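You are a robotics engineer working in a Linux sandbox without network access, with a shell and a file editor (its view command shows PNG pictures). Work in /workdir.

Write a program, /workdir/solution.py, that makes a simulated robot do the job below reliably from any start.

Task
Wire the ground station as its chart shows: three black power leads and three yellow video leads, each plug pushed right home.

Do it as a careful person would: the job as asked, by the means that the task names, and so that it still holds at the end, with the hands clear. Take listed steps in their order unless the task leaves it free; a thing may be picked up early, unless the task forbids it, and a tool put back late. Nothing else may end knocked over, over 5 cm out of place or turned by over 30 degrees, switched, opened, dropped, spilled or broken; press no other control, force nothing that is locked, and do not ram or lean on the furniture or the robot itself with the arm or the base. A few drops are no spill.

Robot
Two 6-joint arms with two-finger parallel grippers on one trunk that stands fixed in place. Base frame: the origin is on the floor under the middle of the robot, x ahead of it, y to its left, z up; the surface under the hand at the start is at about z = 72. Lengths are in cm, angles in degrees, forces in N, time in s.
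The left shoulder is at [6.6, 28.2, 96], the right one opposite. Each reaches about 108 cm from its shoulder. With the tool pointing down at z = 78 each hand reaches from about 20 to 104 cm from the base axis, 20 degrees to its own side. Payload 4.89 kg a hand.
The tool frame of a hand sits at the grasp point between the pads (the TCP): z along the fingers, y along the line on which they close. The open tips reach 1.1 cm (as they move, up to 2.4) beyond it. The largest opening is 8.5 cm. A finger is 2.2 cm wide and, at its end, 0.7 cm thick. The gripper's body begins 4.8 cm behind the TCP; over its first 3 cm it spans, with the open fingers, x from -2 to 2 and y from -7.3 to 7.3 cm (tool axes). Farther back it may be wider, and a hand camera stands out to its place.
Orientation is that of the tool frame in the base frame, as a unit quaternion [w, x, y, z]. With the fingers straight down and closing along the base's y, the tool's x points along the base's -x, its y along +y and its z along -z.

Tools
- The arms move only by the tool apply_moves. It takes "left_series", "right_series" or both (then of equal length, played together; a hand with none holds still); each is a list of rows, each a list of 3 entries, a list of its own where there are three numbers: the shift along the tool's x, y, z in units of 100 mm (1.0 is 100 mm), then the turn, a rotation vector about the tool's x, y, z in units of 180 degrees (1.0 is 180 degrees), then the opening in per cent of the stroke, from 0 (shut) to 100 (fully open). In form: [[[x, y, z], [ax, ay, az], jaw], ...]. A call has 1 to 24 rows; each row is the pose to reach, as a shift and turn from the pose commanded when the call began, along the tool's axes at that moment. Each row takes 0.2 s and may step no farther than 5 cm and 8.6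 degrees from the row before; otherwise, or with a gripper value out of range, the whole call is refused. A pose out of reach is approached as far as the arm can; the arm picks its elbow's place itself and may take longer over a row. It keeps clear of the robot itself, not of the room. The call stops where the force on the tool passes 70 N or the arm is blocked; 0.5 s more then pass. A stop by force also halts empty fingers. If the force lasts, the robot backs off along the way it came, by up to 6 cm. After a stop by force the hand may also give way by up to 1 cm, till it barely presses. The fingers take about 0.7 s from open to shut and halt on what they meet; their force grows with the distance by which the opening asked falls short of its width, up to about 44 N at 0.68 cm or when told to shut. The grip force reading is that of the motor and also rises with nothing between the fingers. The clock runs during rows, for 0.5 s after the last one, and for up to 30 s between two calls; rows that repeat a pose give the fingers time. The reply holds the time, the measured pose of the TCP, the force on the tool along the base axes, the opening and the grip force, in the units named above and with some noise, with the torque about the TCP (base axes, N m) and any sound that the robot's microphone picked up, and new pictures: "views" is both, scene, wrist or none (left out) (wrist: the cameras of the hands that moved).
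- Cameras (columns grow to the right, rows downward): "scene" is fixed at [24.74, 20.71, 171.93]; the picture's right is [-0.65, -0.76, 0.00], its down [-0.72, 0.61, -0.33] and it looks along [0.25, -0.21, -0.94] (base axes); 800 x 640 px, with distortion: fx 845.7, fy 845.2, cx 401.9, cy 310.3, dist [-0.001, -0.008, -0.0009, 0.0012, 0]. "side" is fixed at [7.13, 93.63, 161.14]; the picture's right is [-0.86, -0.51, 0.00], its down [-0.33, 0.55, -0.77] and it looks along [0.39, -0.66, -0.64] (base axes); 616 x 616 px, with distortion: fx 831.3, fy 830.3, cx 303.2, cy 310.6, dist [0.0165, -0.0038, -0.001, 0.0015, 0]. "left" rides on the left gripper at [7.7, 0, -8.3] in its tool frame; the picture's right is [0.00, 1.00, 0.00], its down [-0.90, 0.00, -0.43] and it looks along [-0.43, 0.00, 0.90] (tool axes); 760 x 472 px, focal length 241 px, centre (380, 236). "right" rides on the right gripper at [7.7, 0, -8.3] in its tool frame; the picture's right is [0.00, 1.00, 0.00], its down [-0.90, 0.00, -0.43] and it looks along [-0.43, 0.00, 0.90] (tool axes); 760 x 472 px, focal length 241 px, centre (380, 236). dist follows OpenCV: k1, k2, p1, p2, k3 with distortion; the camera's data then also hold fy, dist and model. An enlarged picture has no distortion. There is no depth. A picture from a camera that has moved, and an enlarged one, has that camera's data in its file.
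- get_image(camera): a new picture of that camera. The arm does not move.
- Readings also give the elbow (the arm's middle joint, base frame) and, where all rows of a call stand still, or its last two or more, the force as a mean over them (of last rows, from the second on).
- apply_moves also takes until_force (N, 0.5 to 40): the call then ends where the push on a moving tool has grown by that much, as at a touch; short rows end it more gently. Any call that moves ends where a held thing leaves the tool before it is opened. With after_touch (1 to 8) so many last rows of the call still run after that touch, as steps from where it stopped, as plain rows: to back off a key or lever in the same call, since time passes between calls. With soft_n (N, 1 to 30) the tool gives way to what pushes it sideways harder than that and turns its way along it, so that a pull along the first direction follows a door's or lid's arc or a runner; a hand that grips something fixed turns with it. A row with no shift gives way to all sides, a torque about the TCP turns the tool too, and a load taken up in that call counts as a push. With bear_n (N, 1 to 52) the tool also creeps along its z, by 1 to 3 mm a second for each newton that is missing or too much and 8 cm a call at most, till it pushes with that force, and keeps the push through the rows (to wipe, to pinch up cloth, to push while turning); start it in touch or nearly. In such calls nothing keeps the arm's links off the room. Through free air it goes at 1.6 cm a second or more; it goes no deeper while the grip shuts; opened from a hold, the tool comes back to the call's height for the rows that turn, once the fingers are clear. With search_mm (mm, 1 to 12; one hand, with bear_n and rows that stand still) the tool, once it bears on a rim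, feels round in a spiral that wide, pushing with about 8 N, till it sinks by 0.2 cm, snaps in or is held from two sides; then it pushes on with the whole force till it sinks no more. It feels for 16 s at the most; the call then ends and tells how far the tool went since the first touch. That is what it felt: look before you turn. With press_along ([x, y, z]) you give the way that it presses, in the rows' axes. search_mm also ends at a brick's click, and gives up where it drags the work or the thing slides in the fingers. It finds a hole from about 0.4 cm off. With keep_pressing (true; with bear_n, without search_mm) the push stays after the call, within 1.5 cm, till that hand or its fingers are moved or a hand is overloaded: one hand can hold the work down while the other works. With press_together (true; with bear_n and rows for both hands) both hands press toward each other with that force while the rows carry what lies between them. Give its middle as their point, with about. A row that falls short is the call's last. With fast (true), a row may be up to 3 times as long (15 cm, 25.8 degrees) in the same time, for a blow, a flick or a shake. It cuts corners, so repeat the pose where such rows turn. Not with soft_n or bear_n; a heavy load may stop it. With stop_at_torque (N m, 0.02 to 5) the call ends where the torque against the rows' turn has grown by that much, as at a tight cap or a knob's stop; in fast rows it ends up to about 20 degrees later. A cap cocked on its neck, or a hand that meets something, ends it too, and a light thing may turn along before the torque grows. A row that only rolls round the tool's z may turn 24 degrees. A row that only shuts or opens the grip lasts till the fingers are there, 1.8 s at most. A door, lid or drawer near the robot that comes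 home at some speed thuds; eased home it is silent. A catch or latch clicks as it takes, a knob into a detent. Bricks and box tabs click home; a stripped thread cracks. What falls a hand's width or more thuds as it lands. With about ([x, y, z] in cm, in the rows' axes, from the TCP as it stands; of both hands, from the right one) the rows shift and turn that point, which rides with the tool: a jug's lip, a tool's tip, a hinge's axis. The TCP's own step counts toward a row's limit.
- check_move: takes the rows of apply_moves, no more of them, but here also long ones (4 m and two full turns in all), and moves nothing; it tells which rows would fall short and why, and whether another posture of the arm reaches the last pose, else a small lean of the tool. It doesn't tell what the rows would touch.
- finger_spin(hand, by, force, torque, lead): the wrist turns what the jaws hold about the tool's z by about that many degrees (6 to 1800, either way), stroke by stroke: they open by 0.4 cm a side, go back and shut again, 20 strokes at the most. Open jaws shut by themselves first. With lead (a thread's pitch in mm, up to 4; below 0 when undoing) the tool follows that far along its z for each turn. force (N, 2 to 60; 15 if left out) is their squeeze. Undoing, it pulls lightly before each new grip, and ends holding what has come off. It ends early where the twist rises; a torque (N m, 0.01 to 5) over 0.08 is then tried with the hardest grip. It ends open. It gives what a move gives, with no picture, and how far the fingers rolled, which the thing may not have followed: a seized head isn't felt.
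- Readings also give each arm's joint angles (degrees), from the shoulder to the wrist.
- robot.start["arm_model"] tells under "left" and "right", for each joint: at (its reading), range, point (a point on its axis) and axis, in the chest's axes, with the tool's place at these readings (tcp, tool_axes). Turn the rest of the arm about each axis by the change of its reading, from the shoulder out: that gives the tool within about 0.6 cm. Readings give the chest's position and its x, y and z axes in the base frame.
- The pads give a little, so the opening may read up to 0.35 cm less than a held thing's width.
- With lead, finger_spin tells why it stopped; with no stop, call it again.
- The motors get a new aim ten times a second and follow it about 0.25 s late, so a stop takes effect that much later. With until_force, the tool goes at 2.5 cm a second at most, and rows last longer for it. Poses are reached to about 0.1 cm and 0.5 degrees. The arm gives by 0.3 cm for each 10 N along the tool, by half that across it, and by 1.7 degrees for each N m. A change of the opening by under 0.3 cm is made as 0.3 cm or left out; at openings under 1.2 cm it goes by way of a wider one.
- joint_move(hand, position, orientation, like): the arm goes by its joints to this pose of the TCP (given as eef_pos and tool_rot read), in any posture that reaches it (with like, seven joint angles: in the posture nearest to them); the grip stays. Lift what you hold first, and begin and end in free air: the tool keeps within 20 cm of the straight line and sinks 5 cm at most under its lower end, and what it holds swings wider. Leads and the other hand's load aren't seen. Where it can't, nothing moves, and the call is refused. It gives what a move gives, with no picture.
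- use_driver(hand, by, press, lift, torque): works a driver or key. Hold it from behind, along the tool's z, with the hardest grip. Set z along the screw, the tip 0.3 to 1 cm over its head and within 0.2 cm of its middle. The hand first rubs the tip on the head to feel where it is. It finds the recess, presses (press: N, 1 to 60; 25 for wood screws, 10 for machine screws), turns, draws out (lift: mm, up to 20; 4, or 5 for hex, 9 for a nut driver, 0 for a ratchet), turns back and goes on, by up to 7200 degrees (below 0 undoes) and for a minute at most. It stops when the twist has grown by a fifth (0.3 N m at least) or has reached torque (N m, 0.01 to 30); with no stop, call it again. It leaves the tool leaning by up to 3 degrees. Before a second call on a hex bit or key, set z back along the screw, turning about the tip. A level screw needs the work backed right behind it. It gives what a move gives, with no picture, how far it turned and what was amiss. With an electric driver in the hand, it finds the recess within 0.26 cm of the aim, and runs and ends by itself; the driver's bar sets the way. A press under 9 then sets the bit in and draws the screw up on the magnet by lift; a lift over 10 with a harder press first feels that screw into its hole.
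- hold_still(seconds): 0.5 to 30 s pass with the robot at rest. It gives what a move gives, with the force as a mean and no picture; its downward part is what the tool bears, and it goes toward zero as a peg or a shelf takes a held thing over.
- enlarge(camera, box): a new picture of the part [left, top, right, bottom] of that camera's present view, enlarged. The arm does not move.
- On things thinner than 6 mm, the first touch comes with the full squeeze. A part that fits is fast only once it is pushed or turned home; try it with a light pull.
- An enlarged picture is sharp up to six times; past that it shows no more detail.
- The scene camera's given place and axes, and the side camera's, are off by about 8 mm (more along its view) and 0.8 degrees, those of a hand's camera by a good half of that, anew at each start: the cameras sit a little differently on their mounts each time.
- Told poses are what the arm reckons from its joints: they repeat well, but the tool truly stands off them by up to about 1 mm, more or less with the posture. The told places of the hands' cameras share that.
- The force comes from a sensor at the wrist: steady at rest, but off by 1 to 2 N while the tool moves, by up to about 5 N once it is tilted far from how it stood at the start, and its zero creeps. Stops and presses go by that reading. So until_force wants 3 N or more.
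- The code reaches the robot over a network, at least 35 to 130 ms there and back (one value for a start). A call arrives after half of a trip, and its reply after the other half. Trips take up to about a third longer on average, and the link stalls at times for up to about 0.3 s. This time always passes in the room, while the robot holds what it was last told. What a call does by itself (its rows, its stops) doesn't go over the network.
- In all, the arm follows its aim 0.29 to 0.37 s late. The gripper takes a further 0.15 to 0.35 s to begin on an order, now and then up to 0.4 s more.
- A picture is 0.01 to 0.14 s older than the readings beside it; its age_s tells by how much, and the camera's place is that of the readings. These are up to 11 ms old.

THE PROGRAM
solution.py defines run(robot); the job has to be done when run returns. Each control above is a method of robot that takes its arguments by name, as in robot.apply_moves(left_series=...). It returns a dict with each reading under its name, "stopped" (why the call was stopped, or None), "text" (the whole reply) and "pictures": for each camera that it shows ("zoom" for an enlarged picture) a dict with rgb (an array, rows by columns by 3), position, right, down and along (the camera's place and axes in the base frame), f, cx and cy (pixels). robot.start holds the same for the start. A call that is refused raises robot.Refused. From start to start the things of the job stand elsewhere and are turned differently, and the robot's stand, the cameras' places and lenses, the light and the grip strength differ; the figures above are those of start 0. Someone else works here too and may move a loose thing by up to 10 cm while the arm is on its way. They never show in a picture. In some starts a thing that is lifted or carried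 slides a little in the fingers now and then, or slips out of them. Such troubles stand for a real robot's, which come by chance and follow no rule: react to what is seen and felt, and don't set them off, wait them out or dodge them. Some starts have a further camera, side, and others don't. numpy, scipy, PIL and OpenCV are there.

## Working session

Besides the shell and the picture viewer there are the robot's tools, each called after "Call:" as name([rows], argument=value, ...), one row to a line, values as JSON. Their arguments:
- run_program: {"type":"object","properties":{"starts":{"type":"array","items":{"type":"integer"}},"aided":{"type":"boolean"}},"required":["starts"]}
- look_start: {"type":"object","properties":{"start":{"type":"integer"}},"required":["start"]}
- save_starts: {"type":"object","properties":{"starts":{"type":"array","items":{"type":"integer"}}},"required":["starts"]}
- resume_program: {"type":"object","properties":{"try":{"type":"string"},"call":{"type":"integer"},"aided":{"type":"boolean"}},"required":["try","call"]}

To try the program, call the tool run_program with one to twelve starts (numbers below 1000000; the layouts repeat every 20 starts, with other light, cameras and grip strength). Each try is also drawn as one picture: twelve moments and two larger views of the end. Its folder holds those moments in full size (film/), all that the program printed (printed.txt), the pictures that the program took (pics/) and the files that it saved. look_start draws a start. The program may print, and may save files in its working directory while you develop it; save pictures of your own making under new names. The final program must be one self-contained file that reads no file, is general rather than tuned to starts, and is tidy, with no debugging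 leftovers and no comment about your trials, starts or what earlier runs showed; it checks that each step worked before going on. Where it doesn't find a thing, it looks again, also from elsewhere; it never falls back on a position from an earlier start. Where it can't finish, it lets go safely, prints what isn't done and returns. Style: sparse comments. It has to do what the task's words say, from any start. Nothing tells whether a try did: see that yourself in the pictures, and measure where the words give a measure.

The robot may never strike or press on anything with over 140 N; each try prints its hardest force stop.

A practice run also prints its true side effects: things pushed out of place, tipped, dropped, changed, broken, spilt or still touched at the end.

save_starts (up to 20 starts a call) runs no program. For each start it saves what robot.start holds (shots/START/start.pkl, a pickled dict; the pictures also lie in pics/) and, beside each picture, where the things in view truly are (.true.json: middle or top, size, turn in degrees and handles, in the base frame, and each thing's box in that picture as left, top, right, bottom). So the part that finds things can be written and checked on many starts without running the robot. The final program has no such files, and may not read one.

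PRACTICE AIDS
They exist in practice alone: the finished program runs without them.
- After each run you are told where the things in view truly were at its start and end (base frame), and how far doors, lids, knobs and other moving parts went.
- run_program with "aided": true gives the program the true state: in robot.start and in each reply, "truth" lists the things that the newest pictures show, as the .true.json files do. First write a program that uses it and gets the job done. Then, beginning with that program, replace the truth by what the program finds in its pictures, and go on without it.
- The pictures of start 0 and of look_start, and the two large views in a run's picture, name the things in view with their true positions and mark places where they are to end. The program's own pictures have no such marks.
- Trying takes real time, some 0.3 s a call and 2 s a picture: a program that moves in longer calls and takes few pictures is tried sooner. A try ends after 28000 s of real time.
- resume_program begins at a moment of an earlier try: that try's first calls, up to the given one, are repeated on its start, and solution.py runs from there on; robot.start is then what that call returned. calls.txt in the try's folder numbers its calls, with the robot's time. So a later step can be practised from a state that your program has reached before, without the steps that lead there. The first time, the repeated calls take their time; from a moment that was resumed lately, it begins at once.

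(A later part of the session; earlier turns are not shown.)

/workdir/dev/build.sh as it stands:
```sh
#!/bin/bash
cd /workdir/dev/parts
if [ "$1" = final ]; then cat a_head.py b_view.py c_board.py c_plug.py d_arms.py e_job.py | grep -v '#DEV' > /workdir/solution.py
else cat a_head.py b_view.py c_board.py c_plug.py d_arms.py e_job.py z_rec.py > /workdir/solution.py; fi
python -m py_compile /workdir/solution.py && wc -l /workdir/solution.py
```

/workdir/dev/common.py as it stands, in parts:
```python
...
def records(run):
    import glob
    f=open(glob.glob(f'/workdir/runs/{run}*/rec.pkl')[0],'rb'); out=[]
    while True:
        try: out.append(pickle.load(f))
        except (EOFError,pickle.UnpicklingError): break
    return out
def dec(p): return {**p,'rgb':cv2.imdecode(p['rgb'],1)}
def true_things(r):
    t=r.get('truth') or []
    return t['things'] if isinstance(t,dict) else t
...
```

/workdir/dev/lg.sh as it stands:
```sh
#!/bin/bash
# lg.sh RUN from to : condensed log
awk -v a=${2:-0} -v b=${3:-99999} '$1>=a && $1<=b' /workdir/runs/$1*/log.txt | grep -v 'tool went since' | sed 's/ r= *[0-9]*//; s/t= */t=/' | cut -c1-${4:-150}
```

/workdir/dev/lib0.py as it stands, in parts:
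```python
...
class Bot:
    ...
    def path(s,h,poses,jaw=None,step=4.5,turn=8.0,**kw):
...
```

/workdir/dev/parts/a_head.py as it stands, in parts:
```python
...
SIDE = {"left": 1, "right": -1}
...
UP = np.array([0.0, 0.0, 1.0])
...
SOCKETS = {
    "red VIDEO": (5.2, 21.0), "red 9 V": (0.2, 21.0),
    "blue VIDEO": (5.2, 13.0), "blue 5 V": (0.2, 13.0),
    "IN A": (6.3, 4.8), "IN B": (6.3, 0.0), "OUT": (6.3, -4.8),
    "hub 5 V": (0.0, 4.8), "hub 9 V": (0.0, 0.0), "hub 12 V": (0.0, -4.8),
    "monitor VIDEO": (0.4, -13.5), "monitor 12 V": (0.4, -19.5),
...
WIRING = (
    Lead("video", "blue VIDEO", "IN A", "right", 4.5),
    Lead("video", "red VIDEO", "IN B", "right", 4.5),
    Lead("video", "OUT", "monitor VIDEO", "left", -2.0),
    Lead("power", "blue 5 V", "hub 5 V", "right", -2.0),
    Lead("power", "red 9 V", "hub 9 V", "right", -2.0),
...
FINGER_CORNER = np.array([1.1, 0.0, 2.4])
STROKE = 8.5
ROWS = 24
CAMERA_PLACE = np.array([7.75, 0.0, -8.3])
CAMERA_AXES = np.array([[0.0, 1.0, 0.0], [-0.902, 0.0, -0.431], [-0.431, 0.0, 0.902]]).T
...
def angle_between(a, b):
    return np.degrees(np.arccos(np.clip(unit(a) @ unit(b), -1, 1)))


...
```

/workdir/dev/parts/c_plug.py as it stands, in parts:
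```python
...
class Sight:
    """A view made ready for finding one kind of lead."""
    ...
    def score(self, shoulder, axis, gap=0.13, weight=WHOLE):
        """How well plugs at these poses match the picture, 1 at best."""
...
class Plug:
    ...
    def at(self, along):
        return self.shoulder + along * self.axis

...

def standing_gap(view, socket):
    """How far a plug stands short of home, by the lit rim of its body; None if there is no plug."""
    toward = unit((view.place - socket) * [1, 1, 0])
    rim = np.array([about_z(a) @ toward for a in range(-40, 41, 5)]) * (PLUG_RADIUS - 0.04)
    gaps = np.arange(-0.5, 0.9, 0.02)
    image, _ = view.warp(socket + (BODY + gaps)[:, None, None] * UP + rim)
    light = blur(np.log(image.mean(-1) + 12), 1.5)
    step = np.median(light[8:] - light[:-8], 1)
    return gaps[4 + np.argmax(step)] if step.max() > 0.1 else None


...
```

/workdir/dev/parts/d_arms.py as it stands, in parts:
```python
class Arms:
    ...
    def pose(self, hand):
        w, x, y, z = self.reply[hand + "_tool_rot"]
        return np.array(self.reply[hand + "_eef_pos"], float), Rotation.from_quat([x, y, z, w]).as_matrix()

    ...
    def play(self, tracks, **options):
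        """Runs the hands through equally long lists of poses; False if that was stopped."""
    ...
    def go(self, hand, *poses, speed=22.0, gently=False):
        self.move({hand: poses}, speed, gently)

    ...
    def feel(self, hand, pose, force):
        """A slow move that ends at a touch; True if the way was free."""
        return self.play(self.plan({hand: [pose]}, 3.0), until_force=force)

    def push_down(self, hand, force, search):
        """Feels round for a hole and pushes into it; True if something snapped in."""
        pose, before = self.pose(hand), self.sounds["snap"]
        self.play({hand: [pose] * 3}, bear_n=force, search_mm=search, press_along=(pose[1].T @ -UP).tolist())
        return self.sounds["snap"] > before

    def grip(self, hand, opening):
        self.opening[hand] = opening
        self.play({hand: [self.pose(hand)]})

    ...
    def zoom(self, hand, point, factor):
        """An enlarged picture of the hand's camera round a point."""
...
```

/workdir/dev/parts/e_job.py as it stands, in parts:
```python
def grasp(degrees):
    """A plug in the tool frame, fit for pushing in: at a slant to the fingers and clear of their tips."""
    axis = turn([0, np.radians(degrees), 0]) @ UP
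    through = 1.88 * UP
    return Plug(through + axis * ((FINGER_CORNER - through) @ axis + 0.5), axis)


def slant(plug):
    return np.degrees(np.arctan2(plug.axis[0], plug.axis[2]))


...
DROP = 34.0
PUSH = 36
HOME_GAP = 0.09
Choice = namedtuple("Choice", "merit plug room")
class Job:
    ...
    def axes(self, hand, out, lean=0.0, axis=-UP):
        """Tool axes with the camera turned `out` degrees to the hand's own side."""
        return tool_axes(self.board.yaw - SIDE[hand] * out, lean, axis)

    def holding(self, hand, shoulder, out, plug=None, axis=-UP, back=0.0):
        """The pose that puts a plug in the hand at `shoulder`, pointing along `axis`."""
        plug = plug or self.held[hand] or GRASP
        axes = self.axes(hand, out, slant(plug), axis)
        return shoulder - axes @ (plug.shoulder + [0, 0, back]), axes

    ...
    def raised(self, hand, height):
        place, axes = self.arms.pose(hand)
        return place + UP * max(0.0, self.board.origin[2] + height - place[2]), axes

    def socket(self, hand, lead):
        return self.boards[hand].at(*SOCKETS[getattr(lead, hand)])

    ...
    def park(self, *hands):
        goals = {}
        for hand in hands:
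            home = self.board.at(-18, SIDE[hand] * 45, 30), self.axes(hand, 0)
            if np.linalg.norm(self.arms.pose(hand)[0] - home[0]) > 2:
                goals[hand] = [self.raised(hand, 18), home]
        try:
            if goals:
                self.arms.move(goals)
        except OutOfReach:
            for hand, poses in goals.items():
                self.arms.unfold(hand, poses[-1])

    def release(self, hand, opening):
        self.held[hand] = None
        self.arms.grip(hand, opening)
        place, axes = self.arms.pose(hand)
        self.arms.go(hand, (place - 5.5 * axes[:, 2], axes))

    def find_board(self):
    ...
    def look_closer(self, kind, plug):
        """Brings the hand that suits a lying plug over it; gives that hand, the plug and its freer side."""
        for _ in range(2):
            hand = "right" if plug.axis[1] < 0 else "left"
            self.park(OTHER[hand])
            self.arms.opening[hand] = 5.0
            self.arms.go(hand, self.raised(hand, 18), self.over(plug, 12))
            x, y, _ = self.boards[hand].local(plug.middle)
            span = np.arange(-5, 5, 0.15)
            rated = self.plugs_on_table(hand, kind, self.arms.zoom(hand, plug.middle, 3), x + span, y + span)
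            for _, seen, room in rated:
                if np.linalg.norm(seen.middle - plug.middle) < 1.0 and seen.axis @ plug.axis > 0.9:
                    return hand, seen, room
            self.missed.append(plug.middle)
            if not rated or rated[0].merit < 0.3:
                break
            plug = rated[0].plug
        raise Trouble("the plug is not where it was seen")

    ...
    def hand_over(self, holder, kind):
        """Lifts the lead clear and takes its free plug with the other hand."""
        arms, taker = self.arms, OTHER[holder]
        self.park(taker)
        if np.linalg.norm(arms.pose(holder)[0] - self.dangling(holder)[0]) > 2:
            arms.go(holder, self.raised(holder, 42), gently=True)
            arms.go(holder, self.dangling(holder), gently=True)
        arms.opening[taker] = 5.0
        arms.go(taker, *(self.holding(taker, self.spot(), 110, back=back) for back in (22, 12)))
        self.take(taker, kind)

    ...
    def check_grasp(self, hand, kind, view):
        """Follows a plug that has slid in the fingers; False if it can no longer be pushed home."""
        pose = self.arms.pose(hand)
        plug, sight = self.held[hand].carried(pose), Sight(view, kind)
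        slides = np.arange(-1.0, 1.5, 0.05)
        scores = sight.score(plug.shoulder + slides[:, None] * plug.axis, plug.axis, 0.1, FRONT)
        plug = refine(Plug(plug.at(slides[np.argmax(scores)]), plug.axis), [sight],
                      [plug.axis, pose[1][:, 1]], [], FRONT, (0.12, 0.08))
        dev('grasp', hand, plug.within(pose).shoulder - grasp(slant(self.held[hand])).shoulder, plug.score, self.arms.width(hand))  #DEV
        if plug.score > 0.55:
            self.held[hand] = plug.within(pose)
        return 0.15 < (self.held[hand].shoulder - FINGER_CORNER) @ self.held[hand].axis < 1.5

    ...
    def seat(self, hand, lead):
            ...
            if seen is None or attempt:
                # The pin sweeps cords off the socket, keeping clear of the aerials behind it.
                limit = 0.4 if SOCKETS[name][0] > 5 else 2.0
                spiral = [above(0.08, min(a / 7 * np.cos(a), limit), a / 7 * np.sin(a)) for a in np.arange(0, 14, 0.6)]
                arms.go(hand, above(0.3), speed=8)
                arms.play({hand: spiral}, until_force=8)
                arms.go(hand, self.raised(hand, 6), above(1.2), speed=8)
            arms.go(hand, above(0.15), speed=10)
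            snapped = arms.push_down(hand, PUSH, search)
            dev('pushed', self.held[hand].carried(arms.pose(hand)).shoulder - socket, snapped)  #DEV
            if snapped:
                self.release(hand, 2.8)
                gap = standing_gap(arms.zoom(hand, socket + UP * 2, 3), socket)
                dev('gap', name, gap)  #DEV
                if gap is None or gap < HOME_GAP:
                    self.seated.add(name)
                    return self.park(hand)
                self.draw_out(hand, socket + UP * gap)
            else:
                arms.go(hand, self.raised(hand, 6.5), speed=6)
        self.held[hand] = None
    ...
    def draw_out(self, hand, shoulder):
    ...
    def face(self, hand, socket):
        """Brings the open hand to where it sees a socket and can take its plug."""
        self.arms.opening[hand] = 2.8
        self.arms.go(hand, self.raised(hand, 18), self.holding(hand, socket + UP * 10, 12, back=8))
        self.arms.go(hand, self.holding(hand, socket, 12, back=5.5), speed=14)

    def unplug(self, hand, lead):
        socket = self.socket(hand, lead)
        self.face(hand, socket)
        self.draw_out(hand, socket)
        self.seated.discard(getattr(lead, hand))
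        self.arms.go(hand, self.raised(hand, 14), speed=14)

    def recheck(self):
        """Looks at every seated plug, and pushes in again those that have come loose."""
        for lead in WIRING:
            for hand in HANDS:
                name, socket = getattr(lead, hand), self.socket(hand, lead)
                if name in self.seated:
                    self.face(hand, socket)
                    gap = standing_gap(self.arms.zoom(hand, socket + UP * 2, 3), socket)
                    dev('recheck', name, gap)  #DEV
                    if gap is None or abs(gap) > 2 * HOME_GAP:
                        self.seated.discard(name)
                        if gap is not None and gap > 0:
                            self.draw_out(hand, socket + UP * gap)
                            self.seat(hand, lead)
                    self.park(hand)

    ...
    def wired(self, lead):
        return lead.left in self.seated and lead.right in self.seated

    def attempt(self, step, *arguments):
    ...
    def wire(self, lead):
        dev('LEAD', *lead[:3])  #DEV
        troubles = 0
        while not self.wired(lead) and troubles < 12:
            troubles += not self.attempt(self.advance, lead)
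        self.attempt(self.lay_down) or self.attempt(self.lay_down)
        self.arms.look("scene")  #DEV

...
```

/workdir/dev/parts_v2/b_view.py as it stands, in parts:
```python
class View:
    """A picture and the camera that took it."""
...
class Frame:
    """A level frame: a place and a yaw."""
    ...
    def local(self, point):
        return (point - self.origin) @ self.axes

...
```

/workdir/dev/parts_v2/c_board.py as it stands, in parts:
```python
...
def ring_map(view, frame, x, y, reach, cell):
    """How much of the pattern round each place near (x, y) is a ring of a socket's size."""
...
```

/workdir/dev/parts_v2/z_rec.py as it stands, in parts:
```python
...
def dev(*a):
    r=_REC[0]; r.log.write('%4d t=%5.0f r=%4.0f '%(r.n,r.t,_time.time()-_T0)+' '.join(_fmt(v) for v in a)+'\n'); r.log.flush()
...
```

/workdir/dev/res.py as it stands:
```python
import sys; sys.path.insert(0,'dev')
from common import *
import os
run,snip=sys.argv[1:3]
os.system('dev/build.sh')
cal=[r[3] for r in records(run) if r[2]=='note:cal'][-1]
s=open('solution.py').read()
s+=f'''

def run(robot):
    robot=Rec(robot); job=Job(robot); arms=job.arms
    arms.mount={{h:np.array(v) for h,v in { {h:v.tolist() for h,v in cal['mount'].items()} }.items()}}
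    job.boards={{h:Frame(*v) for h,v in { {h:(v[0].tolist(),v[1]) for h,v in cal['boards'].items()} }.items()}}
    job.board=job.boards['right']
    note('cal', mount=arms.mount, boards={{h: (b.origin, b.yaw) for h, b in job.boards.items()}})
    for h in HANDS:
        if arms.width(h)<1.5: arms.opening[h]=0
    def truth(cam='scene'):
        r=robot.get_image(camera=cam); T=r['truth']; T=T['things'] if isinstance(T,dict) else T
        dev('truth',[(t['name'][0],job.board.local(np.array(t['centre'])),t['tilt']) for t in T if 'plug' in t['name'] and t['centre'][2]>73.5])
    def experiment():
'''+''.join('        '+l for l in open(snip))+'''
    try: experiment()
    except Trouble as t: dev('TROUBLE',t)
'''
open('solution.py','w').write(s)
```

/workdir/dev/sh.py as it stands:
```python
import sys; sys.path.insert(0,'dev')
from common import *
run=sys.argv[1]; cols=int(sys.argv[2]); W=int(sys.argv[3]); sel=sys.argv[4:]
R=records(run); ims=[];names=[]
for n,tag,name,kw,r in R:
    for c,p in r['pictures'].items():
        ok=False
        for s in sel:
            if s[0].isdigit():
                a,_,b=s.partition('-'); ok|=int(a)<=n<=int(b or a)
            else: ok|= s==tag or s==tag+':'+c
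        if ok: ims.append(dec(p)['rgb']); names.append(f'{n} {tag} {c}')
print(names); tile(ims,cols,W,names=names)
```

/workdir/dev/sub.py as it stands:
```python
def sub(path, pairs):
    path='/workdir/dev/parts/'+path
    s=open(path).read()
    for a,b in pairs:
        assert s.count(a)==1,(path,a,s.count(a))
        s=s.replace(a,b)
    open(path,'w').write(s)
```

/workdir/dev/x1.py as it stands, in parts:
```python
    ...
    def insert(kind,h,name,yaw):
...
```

View /workdir/dev/m0.png

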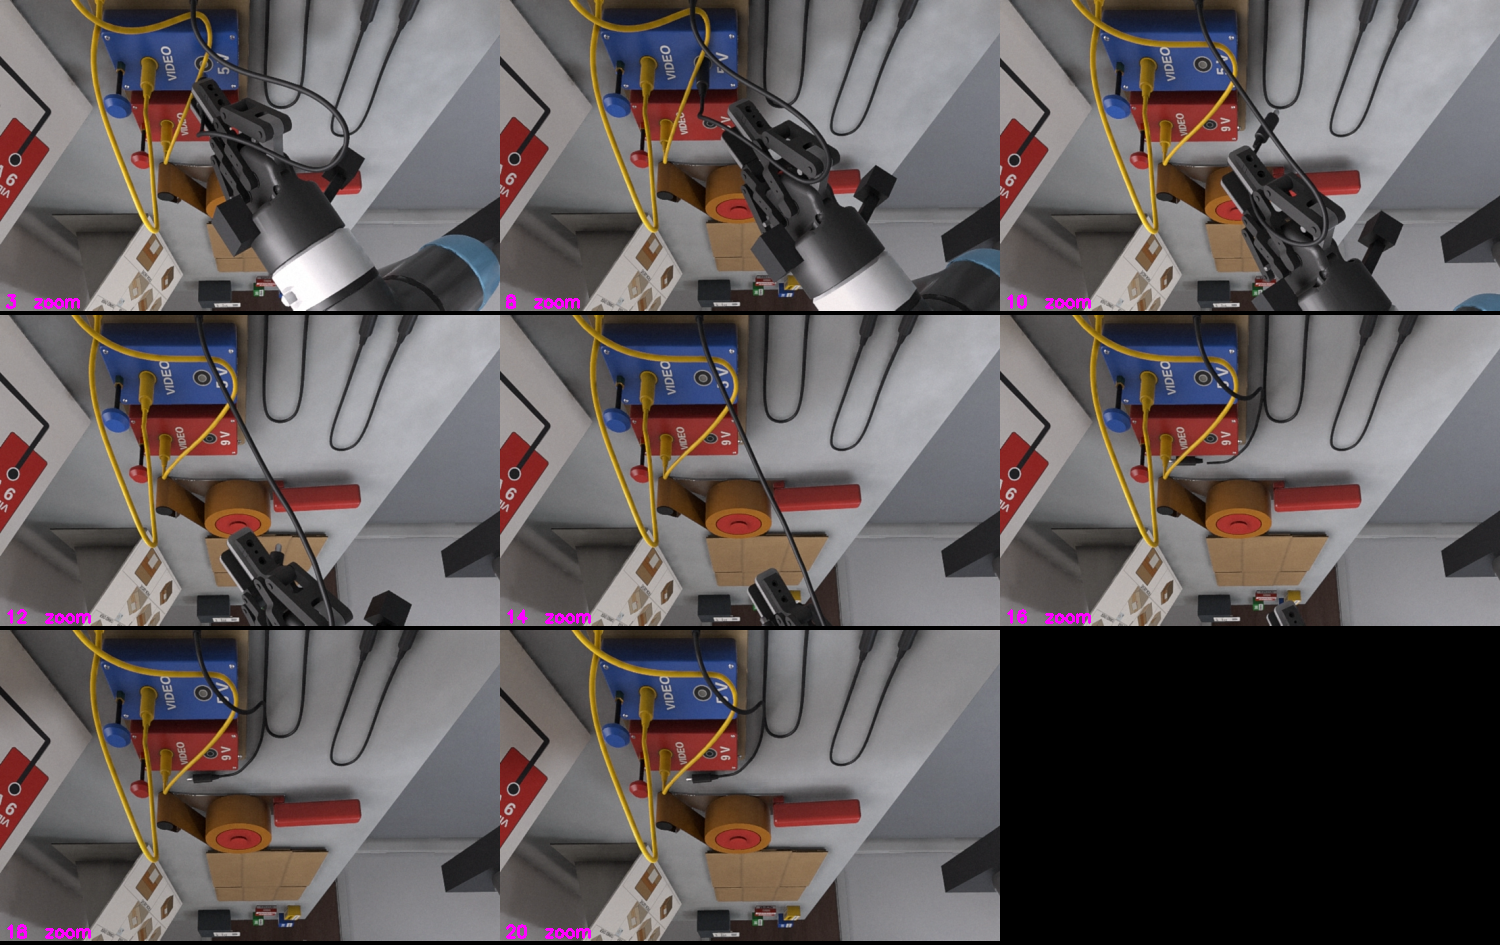

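```bash
cd /workdir; cat > /tmp/s.py <<'E'
hand='left'; lead=WIRING[3]; socket=job.socket(hand,lead)
job.held[hand]=grasp(angle_between(arms.pose(hand)[1][:,2],-UP)); dev(slant(job.held[hand]))
job.check_grasp(hand,'power',arms.zoom(hand,socket+UP*2,3.2))
def above(height,x=0.,y=0.): return job.holding(hand,socket+job.board.axes@[x,y,0.9+height],12)
def F(): return np.array(arms.reply[hand+'_force'])
arms.opening['right']=8.5
ax=job.axes('right',90,50); arms.go('right',(socket+UP*9+np.array([-3,0,0])-ax@[5,0,24],ax))
def pic(): arms.zoom('right',socket+UP*9+np.array([-4,0,0]),2.2); dev('F',F(),job.board.local(arms.pose(hand)[0]))
arms.go(hand,above(0.15),speed=10); arms.push_down(hand,36,5); job.release(hand,2.8)
start=arms.pose(hand)
dev(arms.feel(hand,job.raised(hand,18),4.5)); pic()
arms.go(hand,start,speed=8); pic()
for y in (5,10):
    dev(arms.feel(hand,(start[0]+[0,y,0],start[1]),4.5)); pic()
dev(arms.feel(hand,job.raised(hand,12),4.5)); pic()
dev(arms.feel(hand,job.raised(hand,18),4.5)); pic()
job.park(hand)
E
python dev/res.py 015_start27 /tmp/s.py
```

```text
1170 /workdir/solution.py
```

Call:
resume_program(try="015_start27", call=290, aided=true)

```text
start 27: the program ran to its end; ended at 643 s after 19 calls; force stops 0; side effects: none; picture: runs/019_start27/film.png
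truly, at the start (base frame, cm): power lead middle [40.1, 10.3, 72.3]; power plug middle [40.9, 0.0, 72.6], turned -73.0 degrees; power plug middle [44.2, 0.8, 72.6], turned -79.0 degrees; power lead middle [48.7, 14.5, 72.3]; power plug middle [47.6, 4.2, 72.6], turned -84.0 degrees; power plug middle [51.0, 4.3, 72.6], turned -90.0 degrees; power lead middle [57.7, 9.3, 72.3]; power plug middle [56.8, -1.1, 72.6], turned -82.0 degrees; power plug middle [60.2, -0.8, 72.6], turned -88.0 degrees; video lead middle [40.9, -29.9, 72.3]; video plug middle [39.7, -19.3, 72.6], turned -37.0 degrees; video plug middle [43.1, -19.5, 72.6], turned -149.0 degrees; video lead middle [50.6, -20.1, 72.3]; video plug middle [47.9, -9.9, 72.6], turned -28.0 degrees; video plug middle [51.3, -9.5, 72.6], turned -140.0 degrees; video lead middle [57.9, -20.2, 72.3]
truly, at the end (base frame, cm): power lead middle [60.2, 4.7, 83.7]; power plug middle [65.3, -0.6, 76.9], turned 75.0 degrees; power plug middle [65.5, 7.5, 76.9], turned -61.0 degrees; power lead middle [48.7, 14.5, 72.3]; power plug middle [47.5, 4.2, 72.6], turned -120.0 degrees; power plug middle [51.0, 4.3, 72.6], turned -175.0 degrees; power lead middle [57.7, 9.3, 72.3]; power plug middle [56.8, -1.1, 72.6], turned -90.0 degrees; power plug middle [60.2, -0.8, 72.6], turned -88.0 degrees; video lead middle [70.1, 3.3, 86.7]; video plug middle [70.6, 7.5, 76.6], turned 72.0 degrees; video plug middle [71.7, -0.7, 76.6], turned -89.0 degrees; video lead middle [73.5, -17.7, 82.5]; video plug middle [65.8, -19.0, 76.6], turned -106.0 degrees; video plug middle [71.7, -10.3, 76.6], turned 52.0 degrees; video lead middle [68.6, 4.4, 79.3]
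```

```bash
cd /workdir; dev/lg.sh 019_start27 0 200 120; python dev/sh.py 019_start27 3 460 2-100
```

```text
   0 t=0 32.46
   1 t=0 grasp left [0.04 -0.11 0.06] 0.99 1.24
   7 t=622    [] stopped in row 11 (left hand): the force on the tool changed by as much as was asked; the commanded pos
   7 t=622 False
   8 t=622 F [2.20 -0.80 -3.00] [-3.56 13.83 9.43]
  10 t=623 F [2.40 -0.30 -1.00] [-3.94 13.84 7.49]
  11 t=627 True
  12 t=627 F [2.50 -1.00 -1.50] [-3.69 18.76 7.43]
  13 t=630 True
  14 t=630 F [1.70 -0.60 -1.30] [-3.74 23.81 7.51]
  15 t=634 True
  16 t=634 F [2.10 -0.40 -1.60] [-3.78 23.85 11.97]
  17 t=638 True
  18 t=638 F [2.50 -0.20 -2.20] [-3.81 23.86 17.95]
['8  zoom', '10  zoom', '12  zoom', '14  zoom', '16  zoom', '18  zoom']
```

View /workdir/dev/m0.png

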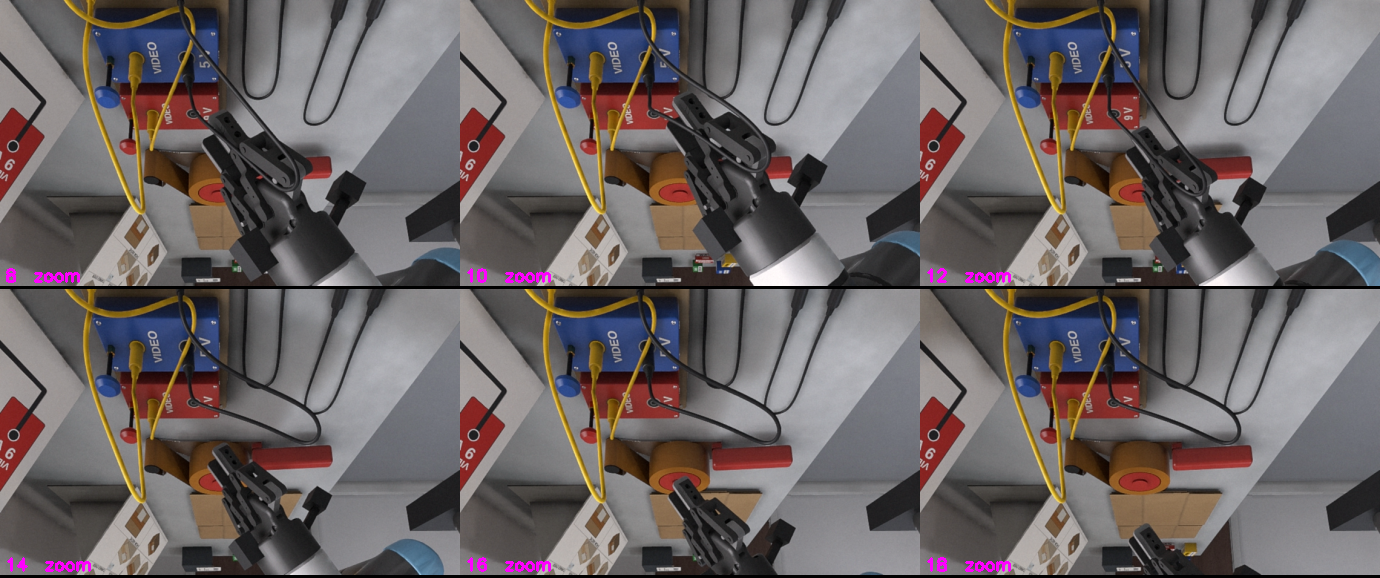

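```bash
cd /workdir; python - <<'E'
import sys; sys.path.insert(0,'dev')
from common import *
R=records('019_start27')
for n,tag,name,kw,r in R:
    if r['pictures'] and n in(1,8,10,18): print(n,[t for t in true_things(r) if t['name']=='power plug' and t['centre'][2]>75][-1:], [(t['centre'],t['tilt']) for t in true_things(r) if t['name']=='power plug' and t['centre'][2]>75])
import glob
for d in sorted(glob.glob('runs/015*')):
    R=records(d[5:]); r=[x[4] for x in R if 'scene' in x[4]['pictures']][-1]
    print(d[9:],[(t['name'][0],t['centre'][2],t['tilt']) for t in true_things(r) if 'plug' in t['name'] and (t['tilt']>1 or t['centre'][2] not in(76.6,76.8))])
E
```

```text
1 [{'name': 'power plug', 'centre': [65.5, 7.4, 79.0], 'size': [1.2, 1.2, 4.6], 'yaw': -61.0, 'tilt': 1, 'foot_top_z': [76.7, 81.2]}] [([65.4, -0.7, 76.8], 0), ([65.5, 7.4, 79.0], 1)]
8 [{'name': 'power plug', 'centre': [65.5, 7.4, 76.9], 'size': [1.2, 1.2, 4.6], 'yaw': -62.0, 'tilt': 5, 'foot_top_z': [74.5, 79.2]}] [([65.3, -0.7, 76.9], 3), ([65.5, 7.4, 76.9], 5)]
10 [{'name': 'power plug', 'centre': [65.5, 7.5, 76.9], 'size': [1.2, 1.2, 4.6], 'yaw': -62.0, 'tilt': 4, 'foot_top_z': [74.6, 79.2]}] [([65.3, -0.7, 76.9], 3), ([65.5, 7.5, 76.9], 4)]
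18 [{'name': 'power plug', 'centre': [65.5, 7.5, 76.9], 'size': [1.2, 1.2, 4.6], 'yaw': -61.0, 'tilt': 3, 'foot_top_z': [74.6, 79.2]}] [([65.3, -0.6, 76.9], 3), ([65.5, 7.5, 76.9], 3)]
start12 [('p', 76.8, 2)]
start13 []
start14 []
start15 []
start16 [('p', 76.9, 3), ('p', 72.6, 90), ('p', 72.6, 90)]
start17 [('p', 76.9, 3)]
start18 []
start19 [('p', 76.9, 2)]
start21 [('p', 76.9, 3)]
start22 [('p', 76.9, 2)]
start24 []
start27 []
```

```bash
cd /workdir; cat > dev/eg2.py <<'E'
import sys,glob; sys.path.insert(0,'dev')
from common import *
exec(''.join(open('dev/parts/'+f).read() for f in('a_head.py','b_view.py','c_board.py','c_plug.py')))
P=[];E=[]
for d in sorted(glob.glob('runs/01[35]*')):
    run=d[5:]; R=records(run); cal=[r[3] for r in R if r[2]=='note:cal'][-1]
    for n,tag,name,kw,r in R:
        if name=='apply_moves': last=r
        if tag in('seat','recheck') and name=='enlarge':
            h=kw['camera']
            if last[h+'_gripper_width']<2: continue
            B=Frame(*cal['boards'][h]); v=View(dec(r['pictures']['zoom']),cal['mount'][h])
            tcp=np.array(last[h+'_eef_pos']); w,x,y,z=last[h+'_tool_rot']; A=Rotation.from_quat([x,y,z,w]).as_matrix()
            p=tcp+A@[0.75,0,8.7]
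            nm=min(SOCKETS,key=lambda k:np.linalg.norm(B.at(*SOCKETS[k])-p)); s=B.at(*SOCKETS[nm])
            ring=ring_map(v,B,*SOCKETS[nm],0.2,0.04).max()
            sc=Sight(v,'power' if nm.endswith(' V') else 'video').score(s+UP*0.05,-UP)[0]
            if tag=='recheck':
                T=[t for t in true_things(r) if 'plug' in t['name'] and np.linalg.norm(np.array(t['centre'])[:2]-s[:2])<0.5 and t['tilt']<20]
                if not T: print(run,n,nm,'EMPTY? ring %.2f plug %.2f'%(ring,sc),standing_gap(v,s)); continue
            P.append((ring,sc))
P=np.array(P); print(len(P)); print(np.percentile(P,[0,1,5,50,95,99,100],axis=0).round(2).T)
E
python dev/eg2.py
```

```text
015_start16 757 OUT EMPTY? ring 0.27 plug 0.33 -0.2799999999999998
015_start16 763 monitor VIDEO EMPTY? ring 0.41 plug 0.53 -0.11999999999999966
015_start16 781 hub 9 V EMPTY? ring 0.81 plug 0.05 -0.09999999999999964
015_start16 942 OUT EMPTY? ring 0.28 plug 0.25 -0.03999999999999959
015_start16 948 monitor VIDEO EMPTY? ring 0.18 plug 0.69 -0.11999999999999966
015_start16 966 hub 9 V EMPTY? ring 0.80 plug 0.06 -0.09999999999999964
015_start19 495 blue VIDEO EMPTY? ring 0.40 plug 0.54 -0.07999999999999963
015_start19 501 IN A EMPTY? ring 0.38 plug 0.67 -0.03999999999999959
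015_start19 529 blue 5 V EMPTY? ring 0.51 plug 0.00 -0.3799999999999999
015_start19 717 blue VIDEO EMPTY? ring 0.65 plug 0.02 -0.41999999999999993
015_start19 723 IN A EMPTY? ring 0.32 plug 0.10 None
015_start27 461 red VIDEO EMPTY? ring 0.36 plug 0.55 -0.05999999999999961
015_start27 466 IN B EMPTY? ring 0.39 plug 0.62 -0.05999999999999961
015_start27 484 blue 5 V EMPTY? ring 0.66 plug 0.01 -0.33999999999999986
267
[[0.14 0.19 0.31 0.42 0.56 0.57 0.58]
 [0.22 0.23 0.37 0.74 0.9  0.94 0.96]]
```

```bash
cd /workdir; python - <<'E'
import sys; sys.path.insert(0,'dev')
from sub import sub
sub('c_plug.py',[
('''    """How far a plug stands short of home, by the lit rim of its body; None if there is no plug."""
''','''    """How far a plug stands short of home, by the lit rim of its body; None if there is no plug."""
    if Sight(view, kind).score(socket + 0.05 * UP, -UP)[0] < 0.15:
        return None
'''),
('def standing_gap(view, socket):','def standing_gap(view, socket, kind):'),
('''    return gaps[4 + np.argmax(step)] if step.max() > 0.1 else None''','''    return gaps[4 + np.argmax(step)]'''),
])
sub('a_head.py',[('''STROKE = 8.5
''','''STROKE = 8.5
PUSH = 36
''')])
sub('d_arms.py',[
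('''    def push_down(self, hand, force, search):
        """Feels round for a hole and pushes into it; True if something snapped in."""
        pose, before = self.pose(hand), self.sounds["snap"]
        self.play({hand: [pose] * 3}, bear_n=force, search_mm=search, press_along=(pose[1].T @ -UP).tolist())
        return self.sounds["snap"] > before
''','''    def shifted(self, hand, shift):
        place, axes = self.pose(hand)
        return place + shift, axes

    def press(self, hand, **options):
        pose = self.pose(hand)
        self.play({hand: [pose] * 6}, bear_n=PUSH, press_along=(pose[1].T @ -UP).tolist(), **options)

    def push_in(self, hand, rim, search):
        """Lets a pin find its hole, by light touches or a spiral, and pushes; True if it snapped in."""
        def entered():
            return self.pose(hand)[0][2] < rim - 0.24

        snaps, idle = self.sounds["snap"], self.reply[hand + "_force"][2]
        for _ in range(4):
            if not entered():
                self.feel(hand, self.shifted(hand, -0.8 * UP), 7)
        if not entered():
            dev('search', self.pose(hand)[0][2] - rim)  #DEV
            self.press(hand, search_mm=search)
        if entered() and self.sounds["snap"] == snaps:
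            self.press(hand)
            self.go(hand, self.shifted(hand, 0.018 * (self.reply[hand + "_force"][2] - idle) * UP))
        return self.sounds["snap"] > snaps
'''),
])
sub('e_job.py',[
('PUSH = 36\n',''),
('''        place, axes = self.arms.pose(hand)
        return place + UP * max(0.0, self.board.origin[2] + height - place[2]), axes
''','''        return self.arms.shifted(hand, UP * max(0.0, self.board.origin[2] + height - self.arms.pose(hand)[0][2]))
'''),
('''    def release(self, hand, opening):
        self.held[hand] = None
        self.arms.grip(hand, opening)
        place, axes = self.arms.pose(hand)
        self.arms.go(hand, (place - 5.5 * axes[:, 2], axes))
''','''    def rise(self, hand, height):
        """Lifts the hand out of the cords, stepping aside if one of them holds it back."""
        arms = self.arms
        floor = arms.pose(hand)[0][2]
        for aside in (11, -18, 18, -11):
            if arms.feel(hand, self.raised(hand, height), 4.5):
                return
            arms.go(hand, arms.shifted(hand, UP * max(-2.5, floor - arms.pose(hand)[0][2])), speed=8)
            arms.feel(hand, arms.shifted(hand, SIDE[hand] * aside * self.board.axes[:, 1]), 4.5)
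        arms.go(hand, self.raised(hand, height), speed=8)

    def release(self, hand, opening):
        self.held[hand] = None
        self.arms.grip(hand, opening)
        self.arms.go(hand, self.arms.shifted(hand, -5.5 * self.arms.pose(hand)[1][:, 2]))
'''),
('''        goals = {}
        for hand in hands:
            home = self.board.at(-18, SIDE[hand] * 45, 30), self.axes(hand, 0)
            if np.linalg.norm(self.arms.pose(hand)[0] - home[0]) > 2:
''','''        goals = {}
        for hand in hands:
            home = self.board.at(-18, SIDE[hand] * 45, 30), self.axes(hand, 0)
            x, _, z = self.board.local(self.arms.pose(hand)[0])
            if x > -8 and z < 16 and self.seated:
                self.rise(hand, 18)
            if np.linalg.norm(self.arms.pose(hand)[0] - home[0]) > 2:
'''),
('''            arms.go(holder, self.raised(holder, 42), gently=True)
''','''            self.rise(holder, 44)
'''),
('''        if plug.score > 0.55:
            self.held''','''        if plug.score > 0.8:
            self.held'''),
('''            snapped = arms.push_down(hand, PUSH, search)
''','''            snapped = arms.push_in(hand, above(0)[0][2], search)
'''),
('''standing_gap(arms.zoom(hand, socket + UP * 2, 3), socket)''','''standing_gap(arms.zoom(hand, socket + UP * 2, 3), socket, lead.kind)'''),
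('''        self.face(hand, socket)
        self.draw_out(hand, socket)
        self.seated.discard(getattr(lead, hand))
''','''        self.face(hand, socket)
        self.seated.discard(getattr(lead, hand))
        self.draw_out(hand, socket)
'''),
('''                    gap = standing_gap(self.arms.zoom(hand, socket + UP * 2, 3), socket)
                    dev('recheck', name, gap)  #DEV
                    if gap is None or abs(gap) > 2 * HOME_GAP:
                        self.seated.discard(name)
                        if gap is not None and gap > 0:
''','''                    gap = standing_gap(self.arms.zoom(hand, socket + UP * 2, 3), socket, lead.kind)
                    dev('recheck', name, gap)  #DEV
                    if gap is None or gap > 2 * HOME_GAP:
                        self.seated.discard(name)
                        if gap is not None:
'''),
('''        for _ in range(2):
            for lead in WIRING:
                if not self.wired(lead):
                    self.wire(lead)
            if self.arms.sounds.pop("pop", 0):
                self.attempt(self.recheck)
                self.attempt(self.lay_down)
''','''        turns = Counter()
        while todo := [lead for lead in WIRING if not self.wired(lead) and turns[lead] < 3]:
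            turns[todo[0]] += 1
            self.wire(todo[0])
            if self.arms.sounds.pop("pop", 0):
                self.attempt(self.recheck)
                self.attempt(self.lay_down)
'''),
('troubles < 12','troubles < 8'),
])
E
dev/build.sh; python --version; grep -n "def lay_down" -A18 solution.py
```

```text
1203 /workdir/solution.py
Python 3.13.15
1084:    def lay_down(self):
1085-        """Puts whatever the hands hold on the table in front of the board."""
1086-        holders = [h for h in HANDS if self.holds(h)]
1087-        self.park(*(h for h in HANDS if h not in holders))
1088-        if len(holders) == 2:
1089-            self.side_by_side()
1090-        goals = {}
1091-        for hand in holders:
1092-            y = np.clip(self.board.local(self.arms.pose(hand)[0])[1], -18, 18)
1093-            goals[hand] = [self.raised(hand, 14)] + [
1094-                self.holding(hand, self.board.at(-12, y, z), 70) for z in (10, 1.5 - PANEL_HEIGHT)]
1095-        if goals:
1096-            self.arms.move(goals, 14)
1097-        for hand in holders:
1098-            self.release(hand, 4.0)
1099-        self.park(*HANDS)
1100-
1101-    def advance(self, lead):
1102-        """Does the next step for one lead, from whatever state it is in."""
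```

```bash
cd /workdir && ls && wc -l dev/parts/* solution.py && cat dev/build.sh dev/odd.sh
```

```text
__pycache__
dev
pics
runs
shots
solution.py
start0
    94 dev/parts/a_head.py
    84 dev/parts/b_view.py
    98 dev/parts/c_board.py
   237 dev/parts/c_plug.py
   142 dev/parts/d_arms.py
   515 dev/parts/e_job.py
    33 dev/parts/z_rec.py
  1203 solution.py
  2406 total
#!/bin/bash
cd /workdir/dev/parts
if [ "$1" = final ]; then cat a_head.py b_view.py c_board.py c_plug.py d_arms.py e_job.py | grep -v '#DEV' > /workdir/solution.py
else cat a_head.py b_view.py c_board.py c_plug.py d_arms.py e_job.py z_rec.py > /workdir/solution.py; fi
python -m py_compile /workdir/solution.py && wc -l /workdir/solution.py
#!/bin/bash
# odd.sh RUNPREFIX : unusual events in all starts of a run
for d in /workdir/runs/$1*; do r=$(basename $d); echo "== $r"; grep -v 'tool went since' $d/log.txt | sed 's/ r= *[0-9]*//; s/t= */t=/' | awk '/ close /{n++; if ($NF<0.5 || /\] \[[^]]*0\.[2-9][0-9][^]]*\] [0-9.]+$/) print; next} / hanging /{h++; next} / grasp /{ if ($(NF-1)<0.6 || /\[[^]]*0\.[3-9][0-9][^]]*\]/) print; next} /socket .* None/{print; next} /table|pinched| socket |LEAD|survey|heard: (a )?snap/{next} / pushed .*True/{next} / gap .* (-0\.[01][0-9]|0\.0[0-8])$/{next} {print} END{print "close",n,"hanging",h}' | cut -c1-${2:-130}; done
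```

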